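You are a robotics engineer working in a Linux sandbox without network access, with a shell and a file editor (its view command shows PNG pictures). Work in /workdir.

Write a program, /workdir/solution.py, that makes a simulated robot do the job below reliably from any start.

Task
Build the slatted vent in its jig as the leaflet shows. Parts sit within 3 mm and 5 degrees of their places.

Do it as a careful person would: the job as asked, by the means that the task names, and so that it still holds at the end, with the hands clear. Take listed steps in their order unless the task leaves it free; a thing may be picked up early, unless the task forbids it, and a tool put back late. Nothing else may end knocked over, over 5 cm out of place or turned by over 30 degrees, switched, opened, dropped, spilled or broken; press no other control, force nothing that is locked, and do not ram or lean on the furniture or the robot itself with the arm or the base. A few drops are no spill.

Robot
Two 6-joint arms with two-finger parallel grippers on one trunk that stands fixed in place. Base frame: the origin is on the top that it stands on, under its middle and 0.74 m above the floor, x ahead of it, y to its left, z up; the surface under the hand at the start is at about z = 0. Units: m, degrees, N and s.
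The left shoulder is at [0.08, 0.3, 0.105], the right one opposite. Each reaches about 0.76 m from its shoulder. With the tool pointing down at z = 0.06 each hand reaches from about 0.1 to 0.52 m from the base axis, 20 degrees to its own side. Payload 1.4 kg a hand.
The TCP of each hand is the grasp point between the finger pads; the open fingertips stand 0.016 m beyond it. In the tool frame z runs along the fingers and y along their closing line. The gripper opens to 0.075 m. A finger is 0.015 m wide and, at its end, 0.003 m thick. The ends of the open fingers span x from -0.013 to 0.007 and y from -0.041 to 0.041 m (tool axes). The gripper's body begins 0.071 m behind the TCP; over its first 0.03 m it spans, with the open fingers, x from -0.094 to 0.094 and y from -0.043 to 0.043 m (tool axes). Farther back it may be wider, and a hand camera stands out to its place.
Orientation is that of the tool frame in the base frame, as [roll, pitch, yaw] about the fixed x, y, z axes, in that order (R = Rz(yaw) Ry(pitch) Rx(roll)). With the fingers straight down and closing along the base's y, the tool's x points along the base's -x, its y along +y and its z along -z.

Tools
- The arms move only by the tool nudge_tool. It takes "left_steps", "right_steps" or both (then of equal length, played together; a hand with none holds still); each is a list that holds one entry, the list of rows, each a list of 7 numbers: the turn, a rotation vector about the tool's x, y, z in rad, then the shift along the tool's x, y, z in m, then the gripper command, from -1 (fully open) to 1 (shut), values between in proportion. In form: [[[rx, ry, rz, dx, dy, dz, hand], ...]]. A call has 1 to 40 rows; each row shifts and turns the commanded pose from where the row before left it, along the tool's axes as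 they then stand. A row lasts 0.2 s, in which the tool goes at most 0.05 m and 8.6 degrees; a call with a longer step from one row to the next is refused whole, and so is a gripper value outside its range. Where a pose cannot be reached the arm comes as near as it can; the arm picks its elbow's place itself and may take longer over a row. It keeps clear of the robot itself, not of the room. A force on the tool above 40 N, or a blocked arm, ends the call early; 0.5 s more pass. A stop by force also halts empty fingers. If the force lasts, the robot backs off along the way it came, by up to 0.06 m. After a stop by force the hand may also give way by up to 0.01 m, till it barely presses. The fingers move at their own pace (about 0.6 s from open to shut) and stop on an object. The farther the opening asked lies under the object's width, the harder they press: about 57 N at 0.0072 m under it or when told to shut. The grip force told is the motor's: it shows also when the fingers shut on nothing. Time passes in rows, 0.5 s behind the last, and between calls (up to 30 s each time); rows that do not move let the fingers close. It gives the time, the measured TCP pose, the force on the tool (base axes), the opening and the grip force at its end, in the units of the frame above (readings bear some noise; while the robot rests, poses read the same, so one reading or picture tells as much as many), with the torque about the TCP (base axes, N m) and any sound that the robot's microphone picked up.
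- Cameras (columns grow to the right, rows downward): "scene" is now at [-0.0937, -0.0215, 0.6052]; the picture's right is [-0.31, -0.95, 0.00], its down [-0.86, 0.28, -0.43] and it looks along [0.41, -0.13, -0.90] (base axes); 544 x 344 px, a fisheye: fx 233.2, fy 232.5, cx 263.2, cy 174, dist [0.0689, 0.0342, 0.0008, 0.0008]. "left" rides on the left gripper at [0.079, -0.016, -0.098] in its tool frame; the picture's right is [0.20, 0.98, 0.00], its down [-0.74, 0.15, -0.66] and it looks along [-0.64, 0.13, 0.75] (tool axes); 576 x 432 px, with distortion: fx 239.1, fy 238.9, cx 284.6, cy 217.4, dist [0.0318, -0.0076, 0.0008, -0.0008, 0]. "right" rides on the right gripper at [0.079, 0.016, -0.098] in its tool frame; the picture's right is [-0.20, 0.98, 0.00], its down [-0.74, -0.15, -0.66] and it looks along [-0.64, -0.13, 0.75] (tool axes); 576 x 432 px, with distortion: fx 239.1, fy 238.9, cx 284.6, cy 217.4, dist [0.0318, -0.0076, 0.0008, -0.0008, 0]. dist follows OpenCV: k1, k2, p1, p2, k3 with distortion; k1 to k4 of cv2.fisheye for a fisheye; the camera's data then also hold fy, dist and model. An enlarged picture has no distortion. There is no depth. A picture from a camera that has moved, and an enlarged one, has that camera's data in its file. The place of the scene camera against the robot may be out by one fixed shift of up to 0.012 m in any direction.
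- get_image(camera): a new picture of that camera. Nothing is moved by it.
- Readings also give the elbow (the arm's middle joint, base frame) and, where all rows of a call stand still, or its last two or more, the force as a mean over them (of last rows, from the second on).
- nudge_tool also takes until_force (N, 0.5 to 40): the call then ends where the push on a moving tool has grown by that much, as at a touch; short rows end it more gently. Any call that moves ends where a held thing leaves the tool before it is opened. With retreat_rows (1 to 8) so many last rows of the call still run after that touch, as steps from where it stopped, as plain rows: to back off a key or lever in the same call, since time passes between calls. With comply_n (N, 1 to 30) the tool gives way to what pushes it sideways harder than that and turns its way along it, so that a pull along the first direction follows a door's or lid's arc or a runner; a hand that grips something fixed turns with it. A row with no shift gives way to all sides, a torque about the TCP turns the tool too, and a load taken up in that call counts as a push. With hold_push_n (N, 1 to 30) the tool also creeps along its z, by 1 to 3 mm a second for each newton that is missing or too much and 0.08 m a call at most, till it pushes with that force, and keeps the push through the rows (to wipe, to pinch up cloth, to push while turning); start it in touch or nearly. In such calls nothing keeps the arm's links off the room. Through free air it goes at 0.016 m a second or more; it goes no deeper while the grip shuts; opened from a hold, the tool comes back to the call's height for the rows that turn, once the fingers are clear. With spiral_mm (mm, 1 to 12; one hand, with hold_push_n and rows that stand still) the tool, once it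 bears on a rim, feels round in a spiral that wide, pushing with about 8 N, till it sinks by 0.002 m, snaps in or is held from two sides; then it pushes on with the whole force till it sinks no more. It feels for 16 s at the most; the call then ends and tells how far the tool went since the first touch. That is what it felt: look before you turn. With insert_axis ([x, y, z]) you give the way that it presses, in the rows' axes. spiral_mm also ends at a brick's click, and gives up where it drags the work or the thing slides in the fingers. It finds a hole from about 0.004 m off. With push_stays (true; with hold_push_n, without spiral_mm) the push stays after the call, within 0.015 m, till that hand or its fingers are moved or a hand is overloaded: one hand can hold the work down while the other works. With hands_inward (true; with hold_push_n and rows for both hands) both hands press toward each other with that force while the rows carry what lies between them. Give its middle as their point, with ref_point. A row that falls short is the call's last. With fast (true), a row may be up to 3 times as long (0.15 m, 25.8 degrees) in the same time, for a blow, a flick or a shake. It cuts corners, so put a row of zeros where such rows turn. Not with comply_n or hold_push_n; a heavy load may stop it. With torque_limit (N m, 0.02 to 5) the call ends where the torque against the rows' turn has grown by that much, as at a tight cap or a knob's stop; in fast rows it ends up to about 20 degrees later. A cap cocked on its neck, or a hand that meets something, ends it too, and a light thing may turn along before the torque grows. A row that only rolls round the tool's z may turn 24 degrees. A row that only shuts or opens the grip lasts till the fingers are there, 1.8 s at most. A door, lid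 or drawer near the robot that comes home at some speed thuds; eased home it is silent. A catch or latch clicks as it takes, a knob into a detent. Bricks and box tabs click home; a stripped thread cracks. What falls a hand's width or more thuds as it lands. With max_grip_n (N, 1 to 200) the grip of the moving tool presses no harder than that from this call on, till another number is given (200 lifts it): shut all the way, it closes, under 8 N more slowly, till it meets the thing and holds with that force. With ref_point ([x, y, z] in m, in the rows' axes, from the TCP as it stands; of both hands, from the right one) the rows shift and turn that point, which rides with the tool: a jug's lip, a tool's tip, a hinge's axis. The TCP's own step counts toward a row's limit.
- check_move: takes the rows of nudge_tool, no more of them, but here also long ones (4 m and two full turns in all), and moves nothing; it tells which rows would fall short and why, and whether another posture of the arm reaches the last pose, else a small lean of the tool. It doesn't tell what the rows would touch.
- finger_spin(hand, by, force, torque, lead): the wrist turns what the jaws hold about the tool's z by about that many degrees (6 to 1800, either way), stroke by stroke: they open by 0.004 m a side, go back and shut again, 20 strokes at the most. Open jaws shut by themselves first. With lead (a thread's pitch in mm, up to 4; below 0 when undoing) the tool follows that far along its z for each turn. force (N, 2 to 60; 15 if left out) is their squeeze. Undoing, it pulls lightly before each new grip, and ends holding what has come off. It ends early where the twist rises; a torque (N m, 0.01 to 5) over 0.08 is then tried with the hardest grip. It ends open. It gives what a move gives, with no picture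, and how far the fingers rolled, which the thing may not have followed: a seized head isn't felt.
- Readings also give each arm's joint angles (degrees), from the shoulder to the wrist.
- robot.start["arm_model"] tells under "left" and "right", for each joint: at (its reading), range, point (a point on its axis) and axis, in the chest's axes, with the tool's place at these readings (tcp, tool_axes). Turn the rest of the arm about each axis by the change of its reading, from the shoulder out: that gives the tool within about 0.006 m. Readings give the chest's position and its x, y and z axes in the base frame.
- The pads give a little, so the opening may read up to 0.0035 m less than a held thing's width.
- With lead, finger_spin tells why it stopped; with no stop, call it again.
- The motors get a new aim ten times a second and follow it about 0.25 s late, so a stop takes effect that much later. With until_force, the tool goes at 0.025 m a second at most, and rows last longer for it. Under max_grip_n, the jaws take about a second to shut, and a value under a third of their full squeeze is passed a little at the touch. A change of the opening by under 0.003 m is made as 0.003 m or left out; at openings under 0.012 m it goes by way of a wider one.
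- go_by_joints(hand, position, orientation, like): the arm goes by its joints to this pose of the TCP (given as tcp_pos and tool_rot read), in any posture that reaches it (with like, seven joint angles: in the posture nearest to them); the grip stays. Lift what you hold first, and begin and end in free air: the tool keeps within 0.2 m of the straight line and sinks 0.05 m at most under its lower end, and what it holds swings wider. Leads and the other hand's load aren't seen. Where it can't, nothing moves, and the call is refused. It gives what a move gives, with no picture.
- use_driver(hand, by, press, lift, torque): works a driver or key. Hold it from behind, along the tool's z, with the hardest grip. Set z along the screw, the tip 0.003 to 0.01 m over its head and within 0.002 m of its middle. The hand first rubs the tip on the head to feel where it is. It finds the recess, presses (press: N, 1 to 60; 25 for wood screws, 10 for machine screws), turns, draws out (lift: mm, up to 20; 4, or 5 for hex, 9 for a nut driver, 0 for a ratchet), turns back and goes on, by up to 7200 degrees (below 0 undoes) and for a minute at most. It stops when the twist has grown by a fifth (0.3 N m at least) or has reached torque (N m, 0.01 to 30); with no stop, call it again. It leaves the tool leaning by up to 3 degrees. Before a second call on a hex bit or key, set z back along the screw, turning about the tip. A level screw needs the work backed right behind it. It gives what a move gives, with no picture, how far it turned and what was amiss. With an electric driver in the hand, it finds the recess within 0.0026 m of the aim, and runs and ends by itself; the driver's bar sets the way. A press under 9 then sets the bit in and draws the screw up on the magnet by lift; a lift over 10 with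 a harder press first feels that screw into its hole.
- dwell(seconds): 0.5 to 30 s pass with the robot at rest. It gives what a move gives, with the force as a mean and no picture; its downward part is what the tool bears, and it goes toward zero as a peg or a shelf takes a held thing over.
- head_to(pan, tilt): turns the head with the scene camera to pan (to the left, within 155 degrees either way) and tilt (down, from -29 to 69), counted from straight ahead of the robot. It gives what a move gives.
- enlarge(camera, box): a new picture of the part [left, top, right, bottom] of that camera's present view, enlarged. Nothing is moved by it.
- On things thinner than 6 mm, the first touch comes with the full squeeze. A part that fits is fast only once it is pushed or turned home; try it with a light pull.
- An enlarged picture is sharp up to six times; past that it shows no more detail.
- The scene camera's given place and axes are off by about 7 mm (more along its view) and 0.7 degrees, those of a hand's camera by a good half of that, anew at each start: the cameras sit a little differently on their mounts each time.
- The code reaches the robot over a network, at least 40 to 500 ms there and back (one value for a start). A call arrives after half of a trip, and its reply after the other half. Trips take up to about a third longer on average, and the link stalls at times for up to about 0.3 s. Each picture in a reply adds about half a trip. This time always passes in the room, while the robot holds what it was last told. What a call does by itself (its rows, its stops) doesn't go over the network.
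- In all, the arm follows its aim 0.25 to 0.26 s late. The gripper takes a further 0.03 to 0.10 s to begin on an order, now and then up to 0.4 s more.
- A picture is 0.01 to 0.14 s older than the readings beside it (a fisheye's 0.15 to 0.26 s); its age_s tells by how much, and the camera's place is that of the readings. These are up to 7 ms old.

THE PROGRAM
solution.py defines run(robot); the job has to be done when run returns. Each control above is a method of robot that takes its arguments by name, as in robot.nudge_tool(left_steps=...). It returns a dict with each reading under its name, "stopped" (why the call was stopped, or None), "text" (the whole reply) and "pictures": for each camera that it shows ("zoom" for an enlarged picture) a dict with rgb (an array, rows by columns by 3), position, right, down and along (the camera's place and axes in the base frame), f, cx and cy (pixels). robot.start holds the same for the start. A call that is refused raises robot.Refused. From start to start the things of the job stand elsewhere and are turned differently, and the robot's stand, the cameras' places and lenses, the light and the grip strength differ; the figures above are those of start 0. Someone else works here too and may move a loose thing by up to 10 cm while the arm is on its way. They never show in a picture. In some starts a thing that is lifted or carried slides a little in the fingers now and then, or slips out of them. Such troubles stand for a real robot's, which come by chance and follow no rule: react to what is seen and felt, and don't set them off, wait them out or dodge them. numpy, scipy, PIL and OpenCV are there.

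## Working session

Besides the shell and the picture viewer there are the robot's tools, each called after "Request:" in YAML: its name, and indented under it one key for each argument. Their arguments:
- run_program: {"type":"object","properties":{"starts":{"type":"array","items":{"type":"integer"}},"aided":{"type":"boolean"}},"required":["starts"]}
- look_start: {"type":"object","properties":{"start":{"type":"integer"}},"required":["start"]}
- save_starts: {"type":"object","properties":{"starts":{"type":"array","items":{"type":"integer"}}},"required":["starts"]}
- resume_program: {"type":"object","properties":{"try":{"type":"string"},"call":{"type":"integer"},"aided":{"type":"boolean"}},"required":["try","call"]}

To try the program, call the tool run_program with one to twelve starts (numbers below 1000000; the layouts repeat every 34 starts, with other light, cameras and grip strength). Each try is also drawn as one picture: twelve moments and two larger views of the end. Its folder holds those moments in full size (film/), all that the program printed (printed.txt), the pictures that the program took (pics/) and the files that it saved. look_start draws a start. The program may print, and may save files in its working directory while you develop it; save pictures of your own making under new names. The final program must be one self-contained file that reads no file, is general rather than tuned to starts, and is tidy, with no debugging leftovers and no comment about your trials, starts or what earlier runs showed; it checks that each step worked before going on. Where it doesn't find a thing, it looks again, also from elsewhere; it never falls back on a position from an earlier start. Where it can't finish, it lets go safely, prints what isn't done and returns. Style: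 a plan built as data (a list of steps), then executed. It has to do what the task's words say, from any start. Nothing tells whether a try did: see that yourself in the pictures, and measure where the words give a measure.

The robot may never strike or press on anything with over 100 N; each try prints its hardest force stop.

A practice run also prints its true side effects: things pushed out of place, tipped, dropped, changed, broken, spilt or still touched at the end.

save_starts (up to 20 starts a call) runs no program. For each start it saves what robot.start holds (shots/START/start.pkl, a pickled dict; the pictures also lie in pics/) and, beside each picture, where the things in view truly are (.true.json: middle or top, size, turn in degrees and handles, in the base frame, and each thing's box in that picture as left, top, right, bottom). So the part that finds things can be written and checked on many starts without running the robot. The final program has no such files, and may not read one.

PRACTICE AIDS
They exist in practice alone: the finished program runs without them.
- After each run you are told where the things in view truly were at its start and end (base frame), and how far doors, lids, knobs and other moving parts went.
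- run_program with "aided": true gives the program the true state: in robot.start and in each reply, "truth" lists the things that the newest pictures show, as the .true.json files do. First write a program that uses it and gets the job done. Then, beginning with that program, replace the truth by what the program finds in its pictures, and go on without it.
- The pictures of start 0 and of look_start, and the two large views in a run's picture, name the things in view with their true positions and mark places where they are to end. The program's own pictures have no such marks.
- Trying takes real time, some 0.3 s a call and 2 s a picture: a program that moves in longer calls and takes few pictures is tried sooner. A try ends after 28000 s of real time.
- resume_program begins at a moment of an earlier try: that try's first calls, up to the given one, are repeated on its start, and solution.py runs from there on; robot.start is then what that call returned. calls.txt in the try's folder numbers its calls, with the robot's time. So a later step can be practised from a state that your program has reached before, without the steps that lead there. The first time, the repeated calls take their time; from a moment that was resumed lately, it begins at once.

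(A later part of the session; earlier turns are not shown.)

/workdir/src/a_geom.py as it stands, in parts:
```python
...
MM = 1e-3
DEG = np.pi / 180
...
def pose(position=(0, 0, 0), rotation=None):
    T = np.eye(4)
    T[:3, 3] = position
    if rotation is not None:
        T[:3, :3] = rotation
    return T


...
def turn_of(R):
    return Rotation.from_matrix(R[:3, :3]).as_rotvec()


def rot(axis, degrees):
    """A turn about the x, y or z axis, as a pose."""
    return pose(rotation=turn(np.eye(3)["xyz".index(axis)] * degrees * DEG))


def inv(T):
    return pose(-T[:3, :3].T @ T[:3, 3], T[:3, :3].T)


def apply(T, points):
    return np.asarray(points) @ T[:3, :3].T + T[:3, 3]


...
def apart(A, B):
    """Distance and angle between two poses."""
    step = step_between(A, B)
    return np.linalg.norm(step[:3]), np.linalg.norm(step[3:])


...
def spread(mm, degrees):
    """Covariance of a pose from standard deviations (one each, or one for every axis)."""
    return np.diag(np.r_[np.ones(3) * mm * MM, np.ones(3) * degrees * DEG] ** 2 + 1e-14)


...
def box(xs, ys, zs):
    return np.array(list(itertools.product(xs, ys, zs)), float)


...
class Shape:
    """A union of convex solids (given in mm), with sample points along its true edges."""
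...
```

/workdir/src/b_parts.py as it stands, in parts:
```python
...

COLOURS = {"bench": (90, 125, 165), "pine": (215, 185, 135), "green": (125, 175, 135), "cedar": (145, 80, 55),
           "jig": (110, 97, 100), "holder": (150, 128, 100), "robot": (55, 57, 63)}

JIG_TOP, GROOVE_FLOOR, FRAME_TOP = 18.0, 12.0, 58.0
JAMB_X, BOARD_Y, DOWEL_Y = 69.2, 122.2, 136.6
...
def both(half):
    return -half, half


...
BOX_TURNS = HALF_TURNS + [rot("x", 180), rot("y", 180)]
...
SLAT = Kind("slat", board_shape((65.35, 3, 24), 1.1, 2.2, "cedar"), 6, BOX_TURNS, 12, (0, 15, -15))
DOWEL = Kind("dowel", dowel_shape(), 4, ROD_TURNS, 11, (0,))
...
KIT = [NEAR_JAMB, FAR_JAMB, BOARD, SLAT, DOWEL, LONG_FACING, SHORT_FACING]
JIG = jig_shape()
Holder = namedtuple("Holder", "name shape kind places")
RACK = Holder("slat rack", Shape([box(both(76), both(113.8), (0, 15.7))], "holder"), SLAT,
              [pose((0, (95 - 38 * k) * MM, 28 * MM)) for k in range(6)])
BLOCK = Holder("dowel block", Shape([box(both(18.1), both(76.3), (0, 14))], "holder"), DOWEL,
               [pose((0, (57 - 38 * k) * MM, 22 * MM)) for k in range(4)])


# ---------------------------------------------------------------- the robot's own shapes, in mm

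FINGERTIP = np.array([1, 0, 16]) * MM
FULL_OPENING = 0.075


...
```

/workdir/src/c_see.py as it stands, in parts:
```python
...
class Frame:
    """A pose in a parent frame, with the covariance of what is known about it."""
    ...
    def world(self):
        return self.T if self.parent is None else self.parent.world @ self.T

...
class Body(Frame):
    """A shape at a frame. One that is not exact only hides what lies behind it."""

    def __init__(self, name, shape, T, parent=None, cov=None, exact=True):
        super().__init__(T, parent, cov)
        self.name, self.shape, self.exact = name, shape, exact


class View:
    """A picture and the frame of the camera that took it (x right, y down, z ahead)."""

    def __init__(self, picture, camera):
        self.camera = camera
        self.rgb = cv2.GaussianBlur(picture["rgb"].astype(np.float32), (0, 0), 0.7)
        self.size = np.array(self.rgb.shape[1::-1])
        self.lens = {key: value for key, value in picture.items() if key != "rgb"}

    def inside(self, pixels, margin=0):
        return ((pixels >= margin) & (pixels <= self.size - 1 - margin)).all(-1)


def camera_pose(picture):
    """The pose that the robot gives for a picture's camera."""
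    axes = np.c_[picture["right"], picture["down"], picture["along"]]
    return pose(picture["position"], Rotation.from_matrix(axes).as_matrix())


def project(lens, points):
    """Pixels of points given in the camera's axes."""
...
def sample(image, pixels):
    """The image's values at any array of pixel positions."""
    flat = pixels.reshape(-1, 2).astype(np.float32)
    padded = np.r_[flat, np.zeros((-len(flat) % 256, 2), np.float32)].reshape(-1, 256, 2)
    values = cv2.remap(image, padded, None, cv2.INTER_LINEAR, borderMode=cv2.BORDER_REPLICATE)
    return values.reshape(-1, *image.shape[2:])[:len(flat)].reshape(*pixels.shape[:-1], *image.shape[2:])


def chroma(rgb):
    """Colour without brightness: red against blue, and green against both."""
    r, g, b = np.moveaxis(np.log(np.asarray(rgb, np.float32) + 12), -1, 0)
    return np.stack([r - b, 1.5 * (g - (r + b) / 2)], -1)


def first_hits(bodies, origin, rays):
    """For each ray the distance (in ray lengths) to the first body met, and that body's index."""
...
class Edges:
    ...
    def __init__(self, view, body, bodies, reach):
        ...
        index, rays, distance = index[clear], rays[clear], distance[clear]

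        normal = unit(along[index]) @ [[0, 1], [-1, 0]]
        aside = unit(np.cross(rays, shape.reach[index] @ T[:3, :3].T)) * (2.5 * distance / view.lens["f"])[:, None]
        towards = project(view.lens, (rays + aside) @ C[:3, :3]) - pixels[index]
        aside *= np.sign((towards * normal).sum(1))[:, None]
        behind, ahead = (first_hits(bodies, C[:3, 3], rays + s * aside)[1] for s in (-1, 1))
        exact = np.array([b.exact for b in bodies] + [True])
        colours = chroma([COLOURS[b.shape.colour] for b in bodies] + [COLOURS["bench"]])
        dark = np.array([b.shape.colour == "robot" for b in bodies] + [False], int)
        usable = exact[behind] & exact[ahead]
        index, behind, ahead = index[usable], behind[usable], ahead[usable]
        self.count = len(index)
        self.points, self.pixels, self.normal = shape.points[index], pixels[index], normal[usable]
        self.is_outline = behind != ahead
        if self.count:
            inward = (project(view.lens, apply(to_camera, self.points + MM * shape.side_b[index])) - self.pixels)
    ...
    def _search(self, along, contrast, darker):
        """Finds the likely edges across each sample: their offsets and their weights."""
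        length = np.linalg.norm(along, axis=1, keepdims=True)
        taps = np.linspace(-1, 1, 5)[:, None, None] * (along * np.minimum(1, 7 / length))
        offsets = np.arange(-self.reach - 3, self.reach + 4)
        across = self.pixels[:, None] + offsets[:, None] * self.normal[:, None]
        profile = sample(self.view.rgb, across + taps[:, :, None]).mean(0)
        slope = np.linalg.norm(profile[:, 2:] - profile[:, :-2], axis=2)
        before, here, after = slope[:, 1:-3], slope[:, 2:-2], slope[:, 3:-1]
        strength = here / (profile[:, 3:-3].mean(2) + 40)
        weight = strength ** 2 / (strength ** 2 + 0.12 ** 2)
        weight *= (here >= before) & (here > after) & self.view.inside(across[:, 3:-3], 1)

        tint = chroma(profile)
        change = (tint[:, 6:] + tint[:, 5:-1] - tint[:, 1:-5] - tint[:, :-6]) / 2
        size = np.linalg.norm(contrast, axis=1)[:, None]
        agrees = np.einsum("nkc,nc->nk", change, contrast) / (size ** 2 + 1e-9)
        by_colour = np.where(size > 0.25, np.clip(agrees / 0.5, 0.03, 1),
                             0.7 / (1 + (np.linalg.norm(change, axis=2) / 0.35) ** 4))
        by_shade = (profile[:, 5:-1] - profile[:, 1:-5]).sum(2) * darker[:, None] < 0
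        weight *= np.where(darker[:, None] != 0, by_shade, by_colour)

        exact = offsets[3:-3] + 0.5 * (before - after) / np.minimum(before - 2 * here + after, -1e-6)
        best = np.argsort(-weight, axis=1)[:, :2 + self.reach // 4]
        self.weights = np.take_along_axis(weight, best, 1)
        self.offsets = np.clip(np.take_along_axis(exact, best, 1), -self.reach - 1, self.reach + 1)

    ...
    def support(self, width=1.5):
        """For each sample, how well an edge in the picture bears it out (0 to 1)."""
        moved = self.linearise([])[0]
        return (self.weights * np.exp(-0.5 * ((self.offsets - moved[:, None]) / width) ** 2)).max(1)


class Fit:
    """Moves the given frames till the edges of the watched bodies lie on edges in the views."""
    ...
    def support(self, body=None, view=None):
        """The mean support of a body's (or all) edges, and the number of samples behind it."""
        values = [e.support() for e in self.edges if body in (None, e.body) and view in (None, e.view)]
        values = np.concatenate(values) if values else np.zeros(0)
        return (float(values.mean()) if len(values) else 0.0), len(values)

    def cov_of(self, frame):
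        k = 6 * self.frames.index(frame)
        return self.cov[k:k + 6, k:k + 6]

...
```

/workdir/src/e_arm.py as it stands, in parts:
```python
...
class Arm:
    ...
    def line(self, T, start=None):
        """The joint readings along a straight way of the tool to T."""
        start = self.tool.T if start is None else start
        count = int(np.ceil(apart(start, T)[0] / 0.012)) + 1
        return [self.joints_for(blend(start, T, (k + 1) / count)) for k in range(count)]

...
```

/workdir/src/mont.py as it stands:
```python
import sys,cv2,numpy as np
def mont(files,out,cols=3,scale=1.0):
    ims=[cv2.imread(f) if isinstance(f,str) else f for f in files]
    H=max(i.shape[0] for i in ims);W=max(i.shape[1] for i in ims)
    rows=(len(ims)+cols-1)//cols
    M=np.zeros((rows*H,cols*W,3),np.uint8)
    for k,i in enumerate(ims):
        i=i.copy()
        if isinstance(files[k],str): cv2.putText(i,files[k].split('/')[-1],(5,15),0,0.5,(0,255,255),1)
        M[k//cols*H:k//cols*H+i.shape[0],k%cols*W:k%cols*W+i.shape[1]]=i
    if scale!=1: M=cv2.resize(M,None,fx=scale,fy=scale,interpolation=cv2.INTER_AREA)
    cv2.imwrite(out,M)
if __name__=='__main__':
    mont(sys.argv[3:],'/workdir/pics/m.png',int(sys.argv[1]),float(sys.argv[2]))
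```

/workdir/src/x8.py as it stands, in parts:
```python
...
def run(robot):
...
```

View /workdir/pics/m.png

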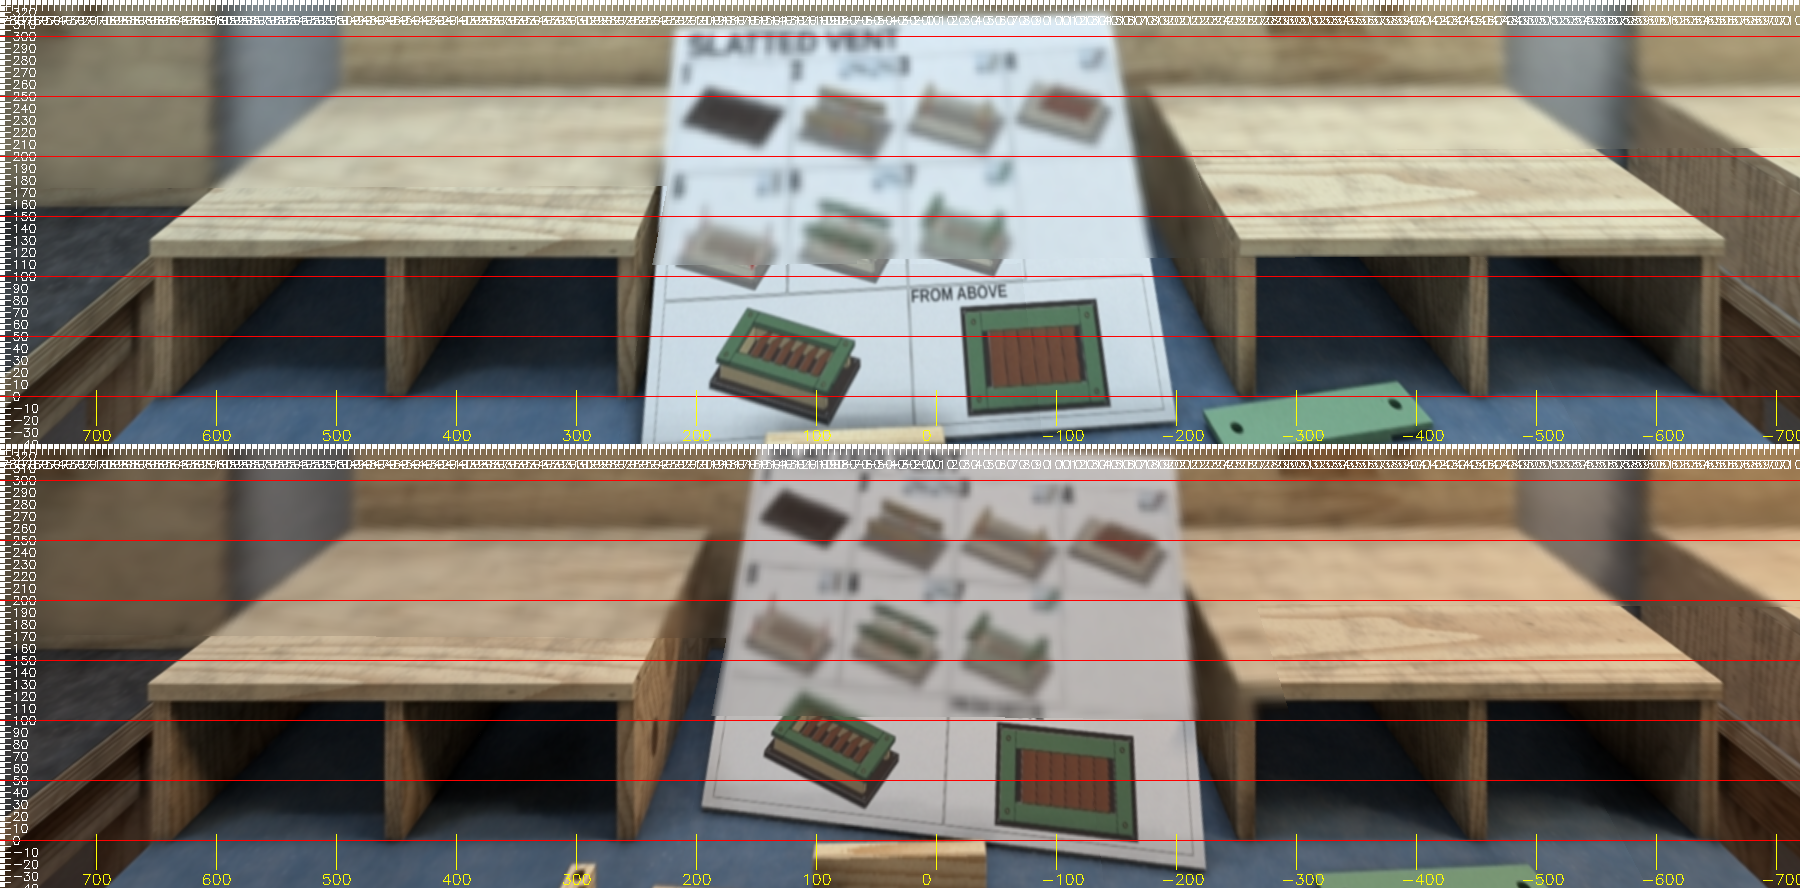

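```bash
cd /workdir && cat > src/truth.py <<'E'
def truth_bodies(things):
    K={k.name:k for k in KIT}; K['cedar slat']=SLAT; out=[]
    for t in things:
        if t['name'] not in K: continue
        k=K[t['name']]; yaw=t['yaw']+(90 if t['size'][1]>t['size'][0] else 0)
        b=Body(k.name,k.shape,pose(t['centre'])@rot('z',yaw),cov=spread((1,1,0.01),(0.01,0.01,1))); b.kind=k; out.append(b)
    return out
E
cat > /tmp/t12.py <<'E'
exec(open('/workdir/src/dev.py').read()); exec(open('/workdir/src/truth.py').read())
R=[]
for n,y0 in((4,-.1),(18,-.05),(11,0),(16,.05),(10,-.05),(13,0)):
    L=pickle.load(open(f'/workdir/runs/010_start{n}/survey.pkl','rb'))
    cam=Frame(camera_pose(L['full']),cov=spread(8,1)); jig=Body('jig',JIG,pose((0.312,y0,0)))
    V=[View(p,cam) for p in L['zooms']]; Fit(V,[jig],[jig],[cam]).run((30,8,4),search=True)
    B=[jig]+truth_bodies(L['truth'])+[Body('rack',RACK.shape,pose((0.288,y0-0.312,0))),Body('block',BLOCK.shape,pose((0.465,y0-0.092,0)))]
    f=Fit(V,B,B,[cam]+B[1:-2]).run((6,4))
    print(n,' '.join('%s %.2f/%d'%(b.name[:6],*f.support(b)) for b in B))
    F={}
    for v in V:
        u=np.stack(np.meshgrid(np.arange(0,544,3),np.arange(0,544,3)),-1).reshape(-1,2)
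        rays=np.c_[(u+0.5-[v.lens['cx'],v.lens['cy']])/v.lens['f'],np.ones(len(u))]@cam.T[:3,:3].T
        w=first_hits(B,cam.T[:3,3],rays)[1]; g=cam.T[:3,3]-rays*cam.T[2,3]/rays[:,2:]
        c=v.rgb[u[:,1],u[:,0]]; ft=np.c_[chroma(c),np.log(c.mean(1)+12)]
        for i,b in enumerate(B): F.setdefault(b.shape.colour,[]).append(ft[w==i])
        F.setdefault('bench',[]).append(ft[(w<0)&(g[:,0]>0.2)&(g[:,0]<0.54)&(np.abs(g[:,1]-y0)<0.6)])
        F.setdefault('paper',[]).append(ft[(w<0)&(g[:,0]>0.62)&(g[:,0]<0.75)&(np.abs(g[:,1]-y0)<0.02)])
    F={k:np.vstack(x) for k,x in F.items()}; b=np.median(F['bench'],0)
    if n in(4,11):
      for k,x in F.items(): print('  %7s'%k,*[np.percentile(x[:,j]-b[j],[5,25,50,75,95]) for j in range(3)])
    im=np.full((300,600,3),255,np.uint8)
    for k,x in F.items():
        for p in (x-b)[::max(1,len(x)//2500)]:
            cv2.circle(im,(int(100+p[0]*280),int(180-p[1]*280)),0,{'paper':(0,0,0),'holder':(255,0,255),'pine':(0,200,255)}.get(k) or COLOURS[k][::-1],-1)
    R.append(im)
mont(R,'/workdir/pics/m.png',3)
E
python3 /tmp/t12.py
```

```text
4 jig 0.63/602 near j 0.79/321 end bo 0.69/192 long f 0.76/414 short  0.74/276 far ja 0.76/559 end bo 0.69/200 long f 0.71/369 short  0.80/260 slat 0.73/194 slat 0.72/194 slat 0.74/191 slat 0.79/119 slat 0.71/97 slat 0.68/97 dowel 0.68/47 dowel 0.63/46 rack 0.72/252 block 0.78/113
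      jig [0.42 0.47 0.49 0.51 0.55] [-0.09 -0.08 -0.07 -0.06 -0.05] [-0.89 -0.2  -0.13 -0.08 -0.02]
     pine [0.55 0.65 0.71 0.78 0.87] [0.02 0.05 0.06 0.08 0.1 ] [-0.29  0.05  0.3   0.55  0.62]
    green [0.2  0.28 0.29 0.31 0.34] [0.22 0.29 0.31 0.32 0.35] [-0.55  0.14  0.2   0.24  0.32]
    cedar [0.92 1.12 1.21 1.27 1.35] [-0.18 -0.14 -0.12 -0.09 -0.06] [-1.18 -1.03 -0.9  -0.6   0.19]
   holder [0.51 0.6  0.65 0.69 0.77] [-0.04 -0.    0.01  0.02  0.04] [-0.85 -0.33 -0.03  0.22  0.33]
    bench [-0.07 -0.03  0.    0.03  0.09] [-0.03 -0.01  0.    0.01  0.03] [-0.29 -0.08  0.    0.09  0.15]
    paper [0.37 0.38 0.38 0.39 0.39] [-0.02 -0.01 -0.01 -0.01 -0.  ] [0.57 0.66 0.68 0.69 0.69]
18 jig 0.62/569 near j 0.81/508 end bo 0.62/228 long f 0.71/221 short  0.77/296 far ja 0.59/1130 end bo 0.55/187 long f 0.72/385 short  0.79/234 slat 0.66/184 slat 0.71/194 slat 0.70/194 slat 0.67/194 slat 0.69/158 slat 0.66/106 dowel 0.69/94 dowel 0.70/47 rack 0.62/221 block 0.77/141
11 jig 0.65/581 near j 0.77/585 end bo 0.70/193 long f 0.76/410 short  0.76/242 far ja 0.58/1118 end bo 0.72/184 long f 0.72/274 short  0.80/258 slat 0.72/98 slat 0.71/162 slat 0.71/194 slat 0.71/194 slat 0.73/194 slat 0.70/190 dowel 0.69/92 dowel 0.68/94 rack 0.74/217 block 0.82/163
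      jig [0.42 0.46 0.48 0.5  0.53] [-0.08 -0.07 -0.06 -0.06 -0.05] [-1.08 -0.24 -0.17 -0.12 -0.07]
     pine [0.52 0.64 0.74 0.81 0.92] [0.02 0.06 0.07 0.08 0.09] [-0.47 -0.14  0.11  0.52  0.62]
    green [0.17 0.25 0.26 0.32 0.34] [0.21 0.31 0.32 0.33 0.36] [-0.88  0.08  0.21  0.23  0.28]
    cedar [0.92 1.04 1.08 1.11 1.17] [-0.16 -0.13 -0.12 -0.1  -0.07] [-1.01 -0.88 -0.76 -0.44  0.18]
   holder [0.5  0.57 0.64 0.69 0.78] [-0.05 -0.01  0.01  0.03  0.04] [-0.77 -0.31 -0.17  0.18  0.31]
    bench [-0.08 -0.04  0.    0.04  0.1 ] [-0.02 -0.01  0.    0.01  0.02] [-0.41 -0.12  0.    0.05  0.09]
    paper [0.31 0.32 0.32 0.32 0.33] [-0.01 -0.01 -0.01 -0.01 -0.  ] [0.45 0.57 0.59 0.6  0.61]
16 jig 0.64/732 near j 0.79/642 end bo 0.69/175 long f 0.70/346 short  0.74/288 far ja 0.77/312 end bo 0.55/112 long f 0.74/207 short  0.86/189 slat 0.71/129 slat 0.69/98 slat 0.72/144 slat 0.67/194 slat 0.69/194 slat 0.67/194 dowel 0.67/92 dowel 0.68/94 rack 0.67/212 block 0.81/170
10 jig 0.66/570 near j 0.75/540 end bo 0.71/142 long f 0.73/408 short  0.77/284 far ja 0.57/1130 end bo 0.71/219 long f 0.71/241 short  0.81/245 slat 0.70/187 slat 0.71/194 slat 0.71/194 slat 0.70/194 slat 0.71/150 slat 0.68/105 dowel 0.70/94 dowel 0.69/56 rack 0.69/228 block 0.81/143
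13 jig 0.65/597 near j 0.78/642 end bo 0.59/141 long f 0.74/401 short  0.76/149 far ja 0.59/1124 end bo 0.72/148 long f 0.75/279 short  0.77/208 slat 0.77/98 slat 0.74/160 slat 0.74/194 slat 0.74/194 slat 0.74/194 slat 0.74/187 dowel 0.63/92 dowel 0.60/94 rack 0.74/216 block 0.81/166
```

View /workdir/pics/m.png

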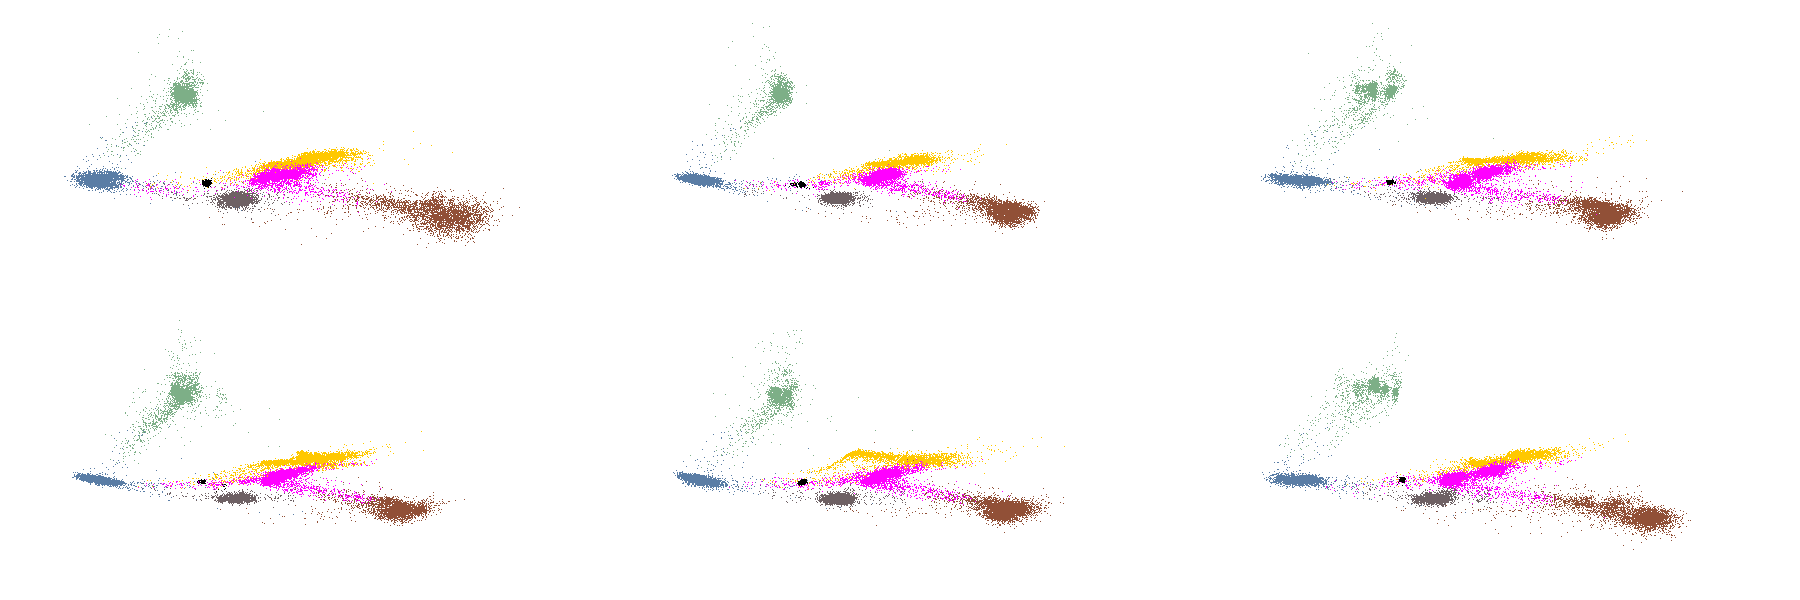

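```bash
cd /workdir && python3 - <<'E'
s=open('src/b_parts.py').read()
old=s[s.index('COLOURS = {'):s.index('JIG_TOP,')]
s=s.replace(old,'''# Mean and spread of each material's colour against the bench: red over blue, green, brightness (all logs).
COLOURS = {"bench": ((0, 0, -0.1), (0.09, 0.04, 0.5)),
           "jig": ((0.48, -0.065, -0.25), (0.06, 0.025, 0.4)),
           "holder": ((0.63, 0.01, -0.05), (0.08, 0.028, 0.4)),
           "pine": ((0.72, 0.07, 0.2), (0.13, 0.028, 0.45)),
           "cedar": ((1.12, -0.12, -0.5), (0.16, 0.05, 0.6)),
           "green": ((0.27, 0.3, 0), (0.1, 0.08, 0.6)),
           "paper": ((0.35, -0.01, 0.55), (0.05, 0.025, 0.25)),
           "robot": ((0.31, -0.01, -0.6), (0.07, 0.03, 0.4))}

''')
s=s.replace('''BLOCK = Holder("dowel block", Shape([box(both(18.1), both(76.3), (0, 14))], "holder"), DOWEL,
               [pose((0, (57 - 38 * k) * MM, 22 * MM)) for k in range(4)])
''','''BLOCK = Holder("dowel block", Shape([box(both(18.1), both(76.3), (0, 14))], "holder"), DOWEL,
               [pose((0, (57 - 38 * k) * MM, 22 * MM)) for k in range(4)])

# The bench's two shelves, from the jig; and the leaflet, from the middle of its foot.
SHELVES = [Shape([box((281, 530), side * np.array(ys), zs)], "pine", pitch=200) for side in (-1, 1)
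           for ys, zs in (((248, 657), (115, 132)), ((248, 266), (0, 115)), ((441, 459), (0, 115)), ((637, 657), (0, 115)))]
LEAFLET = Shape([box((0, 60), both(230), (-30, 340))], "paper", pitch=200)
LEAFLET_LEAN = 23
''')
open('src/b_parts.py','w').write(s)
s=open('src/c_see.py').read()
s=s.replace('colours = chroma([COLOURS[b.shape.colour] for b in bodies] + [COLOURS["bench"]])','colours = np.array([COLOURS[b.shape.colour][0][:2] for b in bodies] + [(0, 0)])')
s=s.replace("np.where(size > 0.25, np.clip(agrees / 0.5, 0.03, 1),","np.where(size > 0.33, np.clip(agrees / 0.5, 0.03, 1),")
s=s.replace('''    def __init__(self, name, shape, T, parent=None, cov=None, exact=True):
        super().__init__(T, parent, cov)
        self.name, self.shape, self.exact = name, shape, exact
''','''    def __init__(self, name, shape, T, parent=None, cov=None, exact=True):
        super().__init__(T, parent, cov)
        self.name, self.shape, self.exact = name, shape, exact

    def corners(self):
        return apply(self.world, self.shape.corners)


class Part(Body):
    """A part of the kit."""

    def __init__(self, kind, T, parent=None, cov=None):
        super().__init__(kind.name, kind.shape, T, parent, cov)
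        self.kind = kind

    def attach(self, parent, cov):
        """Makes the part ride on another frame (None: on the bench), where it now is."""
        self.T = self.world if parent is None else inv(parent.world) @ self.world
        self.parent, self.cov = parent, cov
''')
s=s.replace('''    def inside(self, pixels, margin=0):''','''    def pixels_of(self, points):
        return project(self.lens, apply(inv(self.camera.world), points))

    def inside(self, pixels, margin=0):''')
s=s.replace('''    def cov_of(self, frame):''','''    def evidence(self, body=None):
        """The support that the edges have beyond what stray edges would give them."""
        support, count = self.support(body)
        return (support - 0.3) * count

    def cov_of(self, frame):''')
open('src/c_see.py','w').write(s)
E
cat > src/f_find.py <<'E'


# ---------------------------------------------------------------- finding things on the bench

CELL = 2 * MM
BENCH_X, BENCH_Y = np.arange(0.04, 0.68, CELL), np.arange(-0.76, 0.76, CELL)


def on_a_top(T, mm, degrees, loose=0.01):
    """Covariance of a thing at T that may slide and turn on a level top, and rise or tip by `loose`."""
    axes = np.kron(np.eye(2), T[:3, :3].T)
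    return axes @ spread((mm, mm, loose), (loose, loose, degrees)) @ axes.T


def postures(kind, lying):
    """The different ways in which a part rests with the same footprint, upright or lying."""
    tip = pose() if not lying else rot("y" if kind is DOWEL else "x", 90)
    found = []
    for flip in BOX_TURNS:
        if not any(apart(tip @ flip, other @ twin)[1] < DEG for other in found for twin in kind.twins):
            found.append(tip @ flip)
    return found


def look_alikes(part):
    """Every reading of a part that has the same outline: turned over or, for a jamb, its mirror image."""
    kinds = [kind for kind in KIT if np.allclose(kind.shape.high, part.shape.high)]
    return [Part(kind, part.T @ flip, part.parent, part.cov) for kind in kinds for flip in postures(kind, False)]


def best_reading(views, part, bodies):
    """Of a part's look-alikes, the one that the views bear out best, with its fit."""
    fits = [Fit(views, [other], bodies + [other], [other]).run((4,)) for other in look_alikes(part)]
    fit = max(fits, key=Fit.evidence)
    return fit.watched[0], fit


class Survey:
    """Enlarged pictures that cover the bench, and the search for things by their colour and edges."""

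    def __init__(self, views):
        self.views = views
        features = [np.dstack([chroma(view.rgb), np.log(view.rgb.mean(2) + 12)]) for view in views]
        seen = np.concatenate([self._from_above(view, image, 0)[0][::8, ::8].reshape(-1, 3)
                               for view, image in zip(views, features)])
        blue = seen[:, 0] < np.percentile(seen[:, 0], 5) + 0.2
        bench = np.median(seen[blue & seen.any(1)], axis=0)
        self.odds = []
        for image in features:
            odds = {colour: np.exp(-0.5 * (((image - bench - mean) / sd) ** 2).sum(2)).astype(np.float32)
                    for colour, (mean, sd) in COLOURS.items()}
            total = sum(odds.values()) + 1e-4
            self.odds.append({colour: value / total for colour, value in odds.items()})

    @staticmethod
    def _from_above(view, image, height):
        """An image laid out over the bench's cells at a height, and which cells it covers."""
        ends = np.float32([[0, 0], [0, 100], [100, 0], [100, 100]]) + np.float32([len(BENCH_Y) / 2 - 50, 100])
        points = np.c_[BENCH_X[0] + CELL * ends[:, 1], BENCH_Y[0] + CELL * ends[:, 0], np.full(4, height)]
        warp = cv2.getPerspectiveTransform(np.float32(view.pixels_of(points)), ends)
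        return [cv2.warpPerspective(np.float32(layer), warp, (len(BENCH_Y), len(BENCH_X)))
                for layer in (image, np.ones(image.shape[:2]))]

    def _plan(self, masks, height):
        layers, covers = zip(*[self._from_above(view, mask, height) for view, mask in zip(self.views, masks)])
        return sum(layers) / np.maximum(sum(covers), 1)

    def _masks(self, colours, known):
        """Where each view shows the colours; what known things cover counts neither for nor against."""
        masks = [sum(odds[colour] for colour in colours) for odds in self.odds]
        for view, mask in zip(self.views, masks):
            for body in known:
                if apply(inv(view.camera.world), body.corners())[:, 2].min() > 0.02:
                    outline = cv2.convexHull(np.int32(np.rint(view.pixels_of(body.corners()))))
                    cover = cv2.fillConvexPoly(np.zeros(mask.shape, np.uint8), outline, 1) > 0
                    mask[cover] = np.minimum(mask[cover], 0.35) if body.shape.colour in colours else np.maximum(mask[cover], 0.35)
        return masks

    def footprints(self, colours, size, floor, known, count):
        """The likeliest places (x, y, yaw) of a block of these colours and this size, standing on a floor."""
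        masks = self._masks(colours, known)
        plan = np.min([self._plan(masks, floor + share * size[2]) for share in (0.1, 0.5, 0.95)], axis=0)
        side = int(np.hypot(*plan.shape))
        inner = np.maximum(np.rint(size[:2] / CELL).astype(int) - 1, 1) // 2 * 2 + 1
        outer = inner + 8
        peaks = []
        for yaw in np.arange(0, 180, np.clip(0.6 / size[:2].max(), 2.5, 8)):
            spin = cv2.getRotationMatrix2D((len(BENCH_Y) / 2, len(BENCH_X) / 2), -yaw, 1)
            spin[:, 2] += (side - np.array(plan.shape[::-1])) / 2
            turned = cv2.warpAffine(plan, spin, (side, side))
            within, around = (cv2.boxFilter(turned, -1, tuple(k[::-1].tolist()), normalize=False) for k in (inner, outer))
            score = within / inner.prod() - 0.6 * (around - within) / (outer.prod() - inner.prod())
            rows, columns = np.nonzero((score > 0.3) & (score == cv2.dilate(score, np.ones((7, 7), np.uint8))))
            cells = np.c_[columns, rows, np.ones(len(rows))] @ cv2.invertAffineTransform(spin).T
            peaks += [(score[r, c], BENCH_X[0] + CELL * v, BENCH_Y[0] + CELL * u, yaw)
                      for r, c, (u, v) in zip(rows, columns, cells)]
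        places = []
        for _, x, y, yaw in sorted(peaks, reverse=True):
            if len(places) < count and all(np.hypot(x - p, y - q) + abs((yaw - r + 90) % 180 - 90) * DEG * size[:2].max() / 2
                                           > 0.02 for p, q, r in places):
                places.append((x, y, yaw))
        return places

    def find_fixture(self, name, shape, known, holder=None, camera=None):
        """A fixture and the parts that a holder offers, or None. With camera, that frame is fitted too."""
        colours = [shape.colour] + ([holder.kind.shape.colour] if holder else [])
        fits = []
        for x, y, yaw in self.footprints(colours, shape.high - shape.low, 0, known, 5):
            T = pose((x, y, 0)) @ rot("z", (yaw + 90) % 180 - 90)
            fixture = Body(name, shape, T, cov=on_a_top(T, 8, 2))
            things = [fixture] + [Part(holder.kind, place, fixture) for place in (holder.places if holder else [])]
            fits.append(Fit(self.views, things, known + things, [fixture]).run((24, 8, 4), search=True))
        fit = max(fits, key=Fit.evidence, default=None)
        if fit is None or fit.support()[0] < 0.38:
            return None
        if camera:
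            Fit(self.views, fit.watched, fit.bodies, fit.frames + [camera]).run((10, 4))
        fit.watched[0].cov = on_a_top(fit.watched[0].T, 1, 0.4)
        return fit.watched

    def find_part(self, kind, known, lying=False, floor=0.0, loose=0.01):
        """The best borne-out part of a kind that rests on a floor and is not among the known things, or None."""
        posture = postures(kind, lying)[0]
        size = np.ptp(apply(posture, kind.shape.corners), axis=0)
        found = []
        for x, y, yaw in self.footprints([kind.shape.colour], size, floor, known, 6):
            T = pose((x, y, floor + size[2] / 2)) @ rot("z", yaw) @ posture
            part = Part(kind, T, cov=on_a_top(T, 4, 3, loose))
            Fit(self.views, [part], known + [part], [part]).run((14, 5), search=True)
            part, fit = best_reading(self.views, part, known)
            if part.kind is kind and fit.support()[0] > 0.45 and self.fills(part, known):
                found.append((fit.evidence(), part))
        return max(found, key=lambda entry: entry[0], default=(0, None))[1]

    def fills(self, part, known):
        """Whether the part's colour shows where the part should, and no known thing takes its place."""
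        inner = apply(part.world, 0.7 * part.shape.points[::4])
        if Obstacles(known).distances(inner).min() < -1.5 * MM:
            return False
        values = []
        for view, odds in zip(self.views, self.odds):
            eye, pixels = view.camera.world[:3, 3], view.pixels_of(inner)
            shown = view.inside(pixels) & (first_hits(known, eye, inner - eye)[0] > 1)
            values += list(sample(odds[part.shape.colour] + odds["holder"] * (part.shape.colour == "pine"), pixels)[shown])
        return len(values) > 10 and np.mean(values) > 0.6

    def find_leaflet(self, jig):
        """The leaflet that leans behind the jig, by the line of its foot; or None."""
        paper = cv2.blur(self._plan(self._masks(["paper"], []), 0), (3, 5)) > 0.7
        paper &= (BENCH_X > jig.T[0, 3] + 0.12)[:, None] & (np.abs(BENCH_Y - jig.T[1, 3]) < 0.3)
        columns = np.flatnonzero(paper.any(0))
        if len(columns) < 50:
            return None
        xs, ys = BENCH_X[paper[:, columns].argmax(0)] - 4 * MM, BENCH_Y[columns] - np.median(BENCH_Y[columns])
        lines = [(np.percentile(xs - slope * ys, 15), slope) for slope in np.linspace(-0.3, 0.3, 41)]
        x, slope = max(lines, key=lambda line: (np.abs(xs - line[0] - line[1] * ys) < 3 * MM).sum())
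        T = pose((x, np.median(BENCH_Y[columns]), 0)) @ rot("z", -np.arctan(slope) / DEG) @ rot("y", LEAFLET_LEAN)
        return Body("leaflet", LEAFLET, T, exact=False)


class Obstacles:
    """The boxes round some bodies, for clearance checks."""

    def __init__(self, bodies):
        middles = [body.world @ pose((body.shape.low + body.shape.high) / 2) for body in bodies]
        self.back = np.array([inv(T) for T in middles]).reshape(-1, 4, 4)
        self.halves = np.array([(body.shape.high - body.shape.low) / 2 for body in bodies]).reshape(-1, 1, 3)

    def distances(self, points):
        """Each point's distance from the nearest box or from the bench; negative inside."""
        middle = (points.min(0) + points.max(0)) / 2
        radius = np.linalg.norm(points - middle, axis=1).max()
        beyond = np.abs(self.back[:, :3, :3] @ middle + self.back[:, :3, 3]) - self.halves[:, 0]
        near = np.linalg.norm(np.maximum(beyond, 0), axis=1) < radius + 0.03
        back = self.back[near]
        beyond = np.abs(points @ back[:, :3, :3].transpose(0, 2, 1) + back[:, None, :3, 3]) - self.halves[near]
        distance = np.sqrt((np.maximum(beyond, 0) ** 2).sum(2)) + np.minimum(beyond.max(2), 0)
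        return np.minimum(distance.min(0, initial=0.03), points[:, 2])
E
cat > /tmp/t13.py <<'E'
exec(open('/workdir/src/dev.py').read()); exec(open('/workdir/src/truth.py').read())
R=[]
for n,y0 in((4,-.1),(18,-.05),(11,0),(16,.05),(10,-.05),(13,0)):
    L=pickle.load(open(f'/workdir/runs/010_start{n}/survey.pkl','rb')); t=time.time()
    cam=Frame(camera_pose(L['full']),cov=spread((6,6,8),0.8))
    V=[View(p,cam) for p in L['zooms']]; S=Survey(V)
    K=S.find_fixture('jig',JIG,[],camera=cam); jig=K[0]
    for h in (RACK,BLOCK): K+=S.find_fixture(h.name,h.shape,K,h)
    for k in KIT:
        if k in (SLAT,DOWEL): continue
        for i in range(k.count):
            p=S.find_part(k,K)
            if p is None: print('MISSING',k.name)
            else: K.append(p)
    lf=S.find_leaflet(jig)
    A=pose((0.312,y0,0))@inv(jig.T); TB=truth_bodies(L['truth'])
    out=[]
    for b in K:
        if not isinstance(b,Part): out.append('%s %s %.1f'%(b.name,(A@b.world)[:2,3]*1e3,turn_of(A@b.world)[2]/DEG)); continue
        if b.kind in(SLAT,DOWEL): continue
        d=min((apart(A@b.world@tw,q.T) for q in TB if q.kind is b.kind for tw in b.kind.twins),key=lambda d:d[0]+d[1]*0.1)
        out.append('%s %.1f/%.1f'%(b.name[:6],d[0]*1e3,d[1]/DEG))
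    print(n,'%.1fs'%(time.time()-t),'; '.join(out),'leaflet',(A@lf.T)[:2,3]*1e3,'%.1f'%(np.arctan2(-lf.T[0,1],lf.T[1,1])/DEG))
E
python3 /tmp/t13.py
```

```text
4 16.7s jig [ 312. -100.] 0.0; slat rack [ 287.72 -412.61] -0.1; dowel block [ 465.32 -192.2 ] -0.1; near j 0.8/0.3; far ja 1.3/0.3; end bo 0.6/0.2; end bo 1.4/0.3; long f 1.1/0.4; long f 0.6/0.5; short  0.9/0.3; short  1.0/0.3 leaflet [580.4  -91.39] 3.4Traceback (most recent call last):
  File "/tmp/t13.py", line 7, in <module>
    K=S.find_fixture('jig',JIG,[],camera=cam); jig=K[0]
                                                   ~^^^
TypeError: 'NoneType' object is not subscriptable
```

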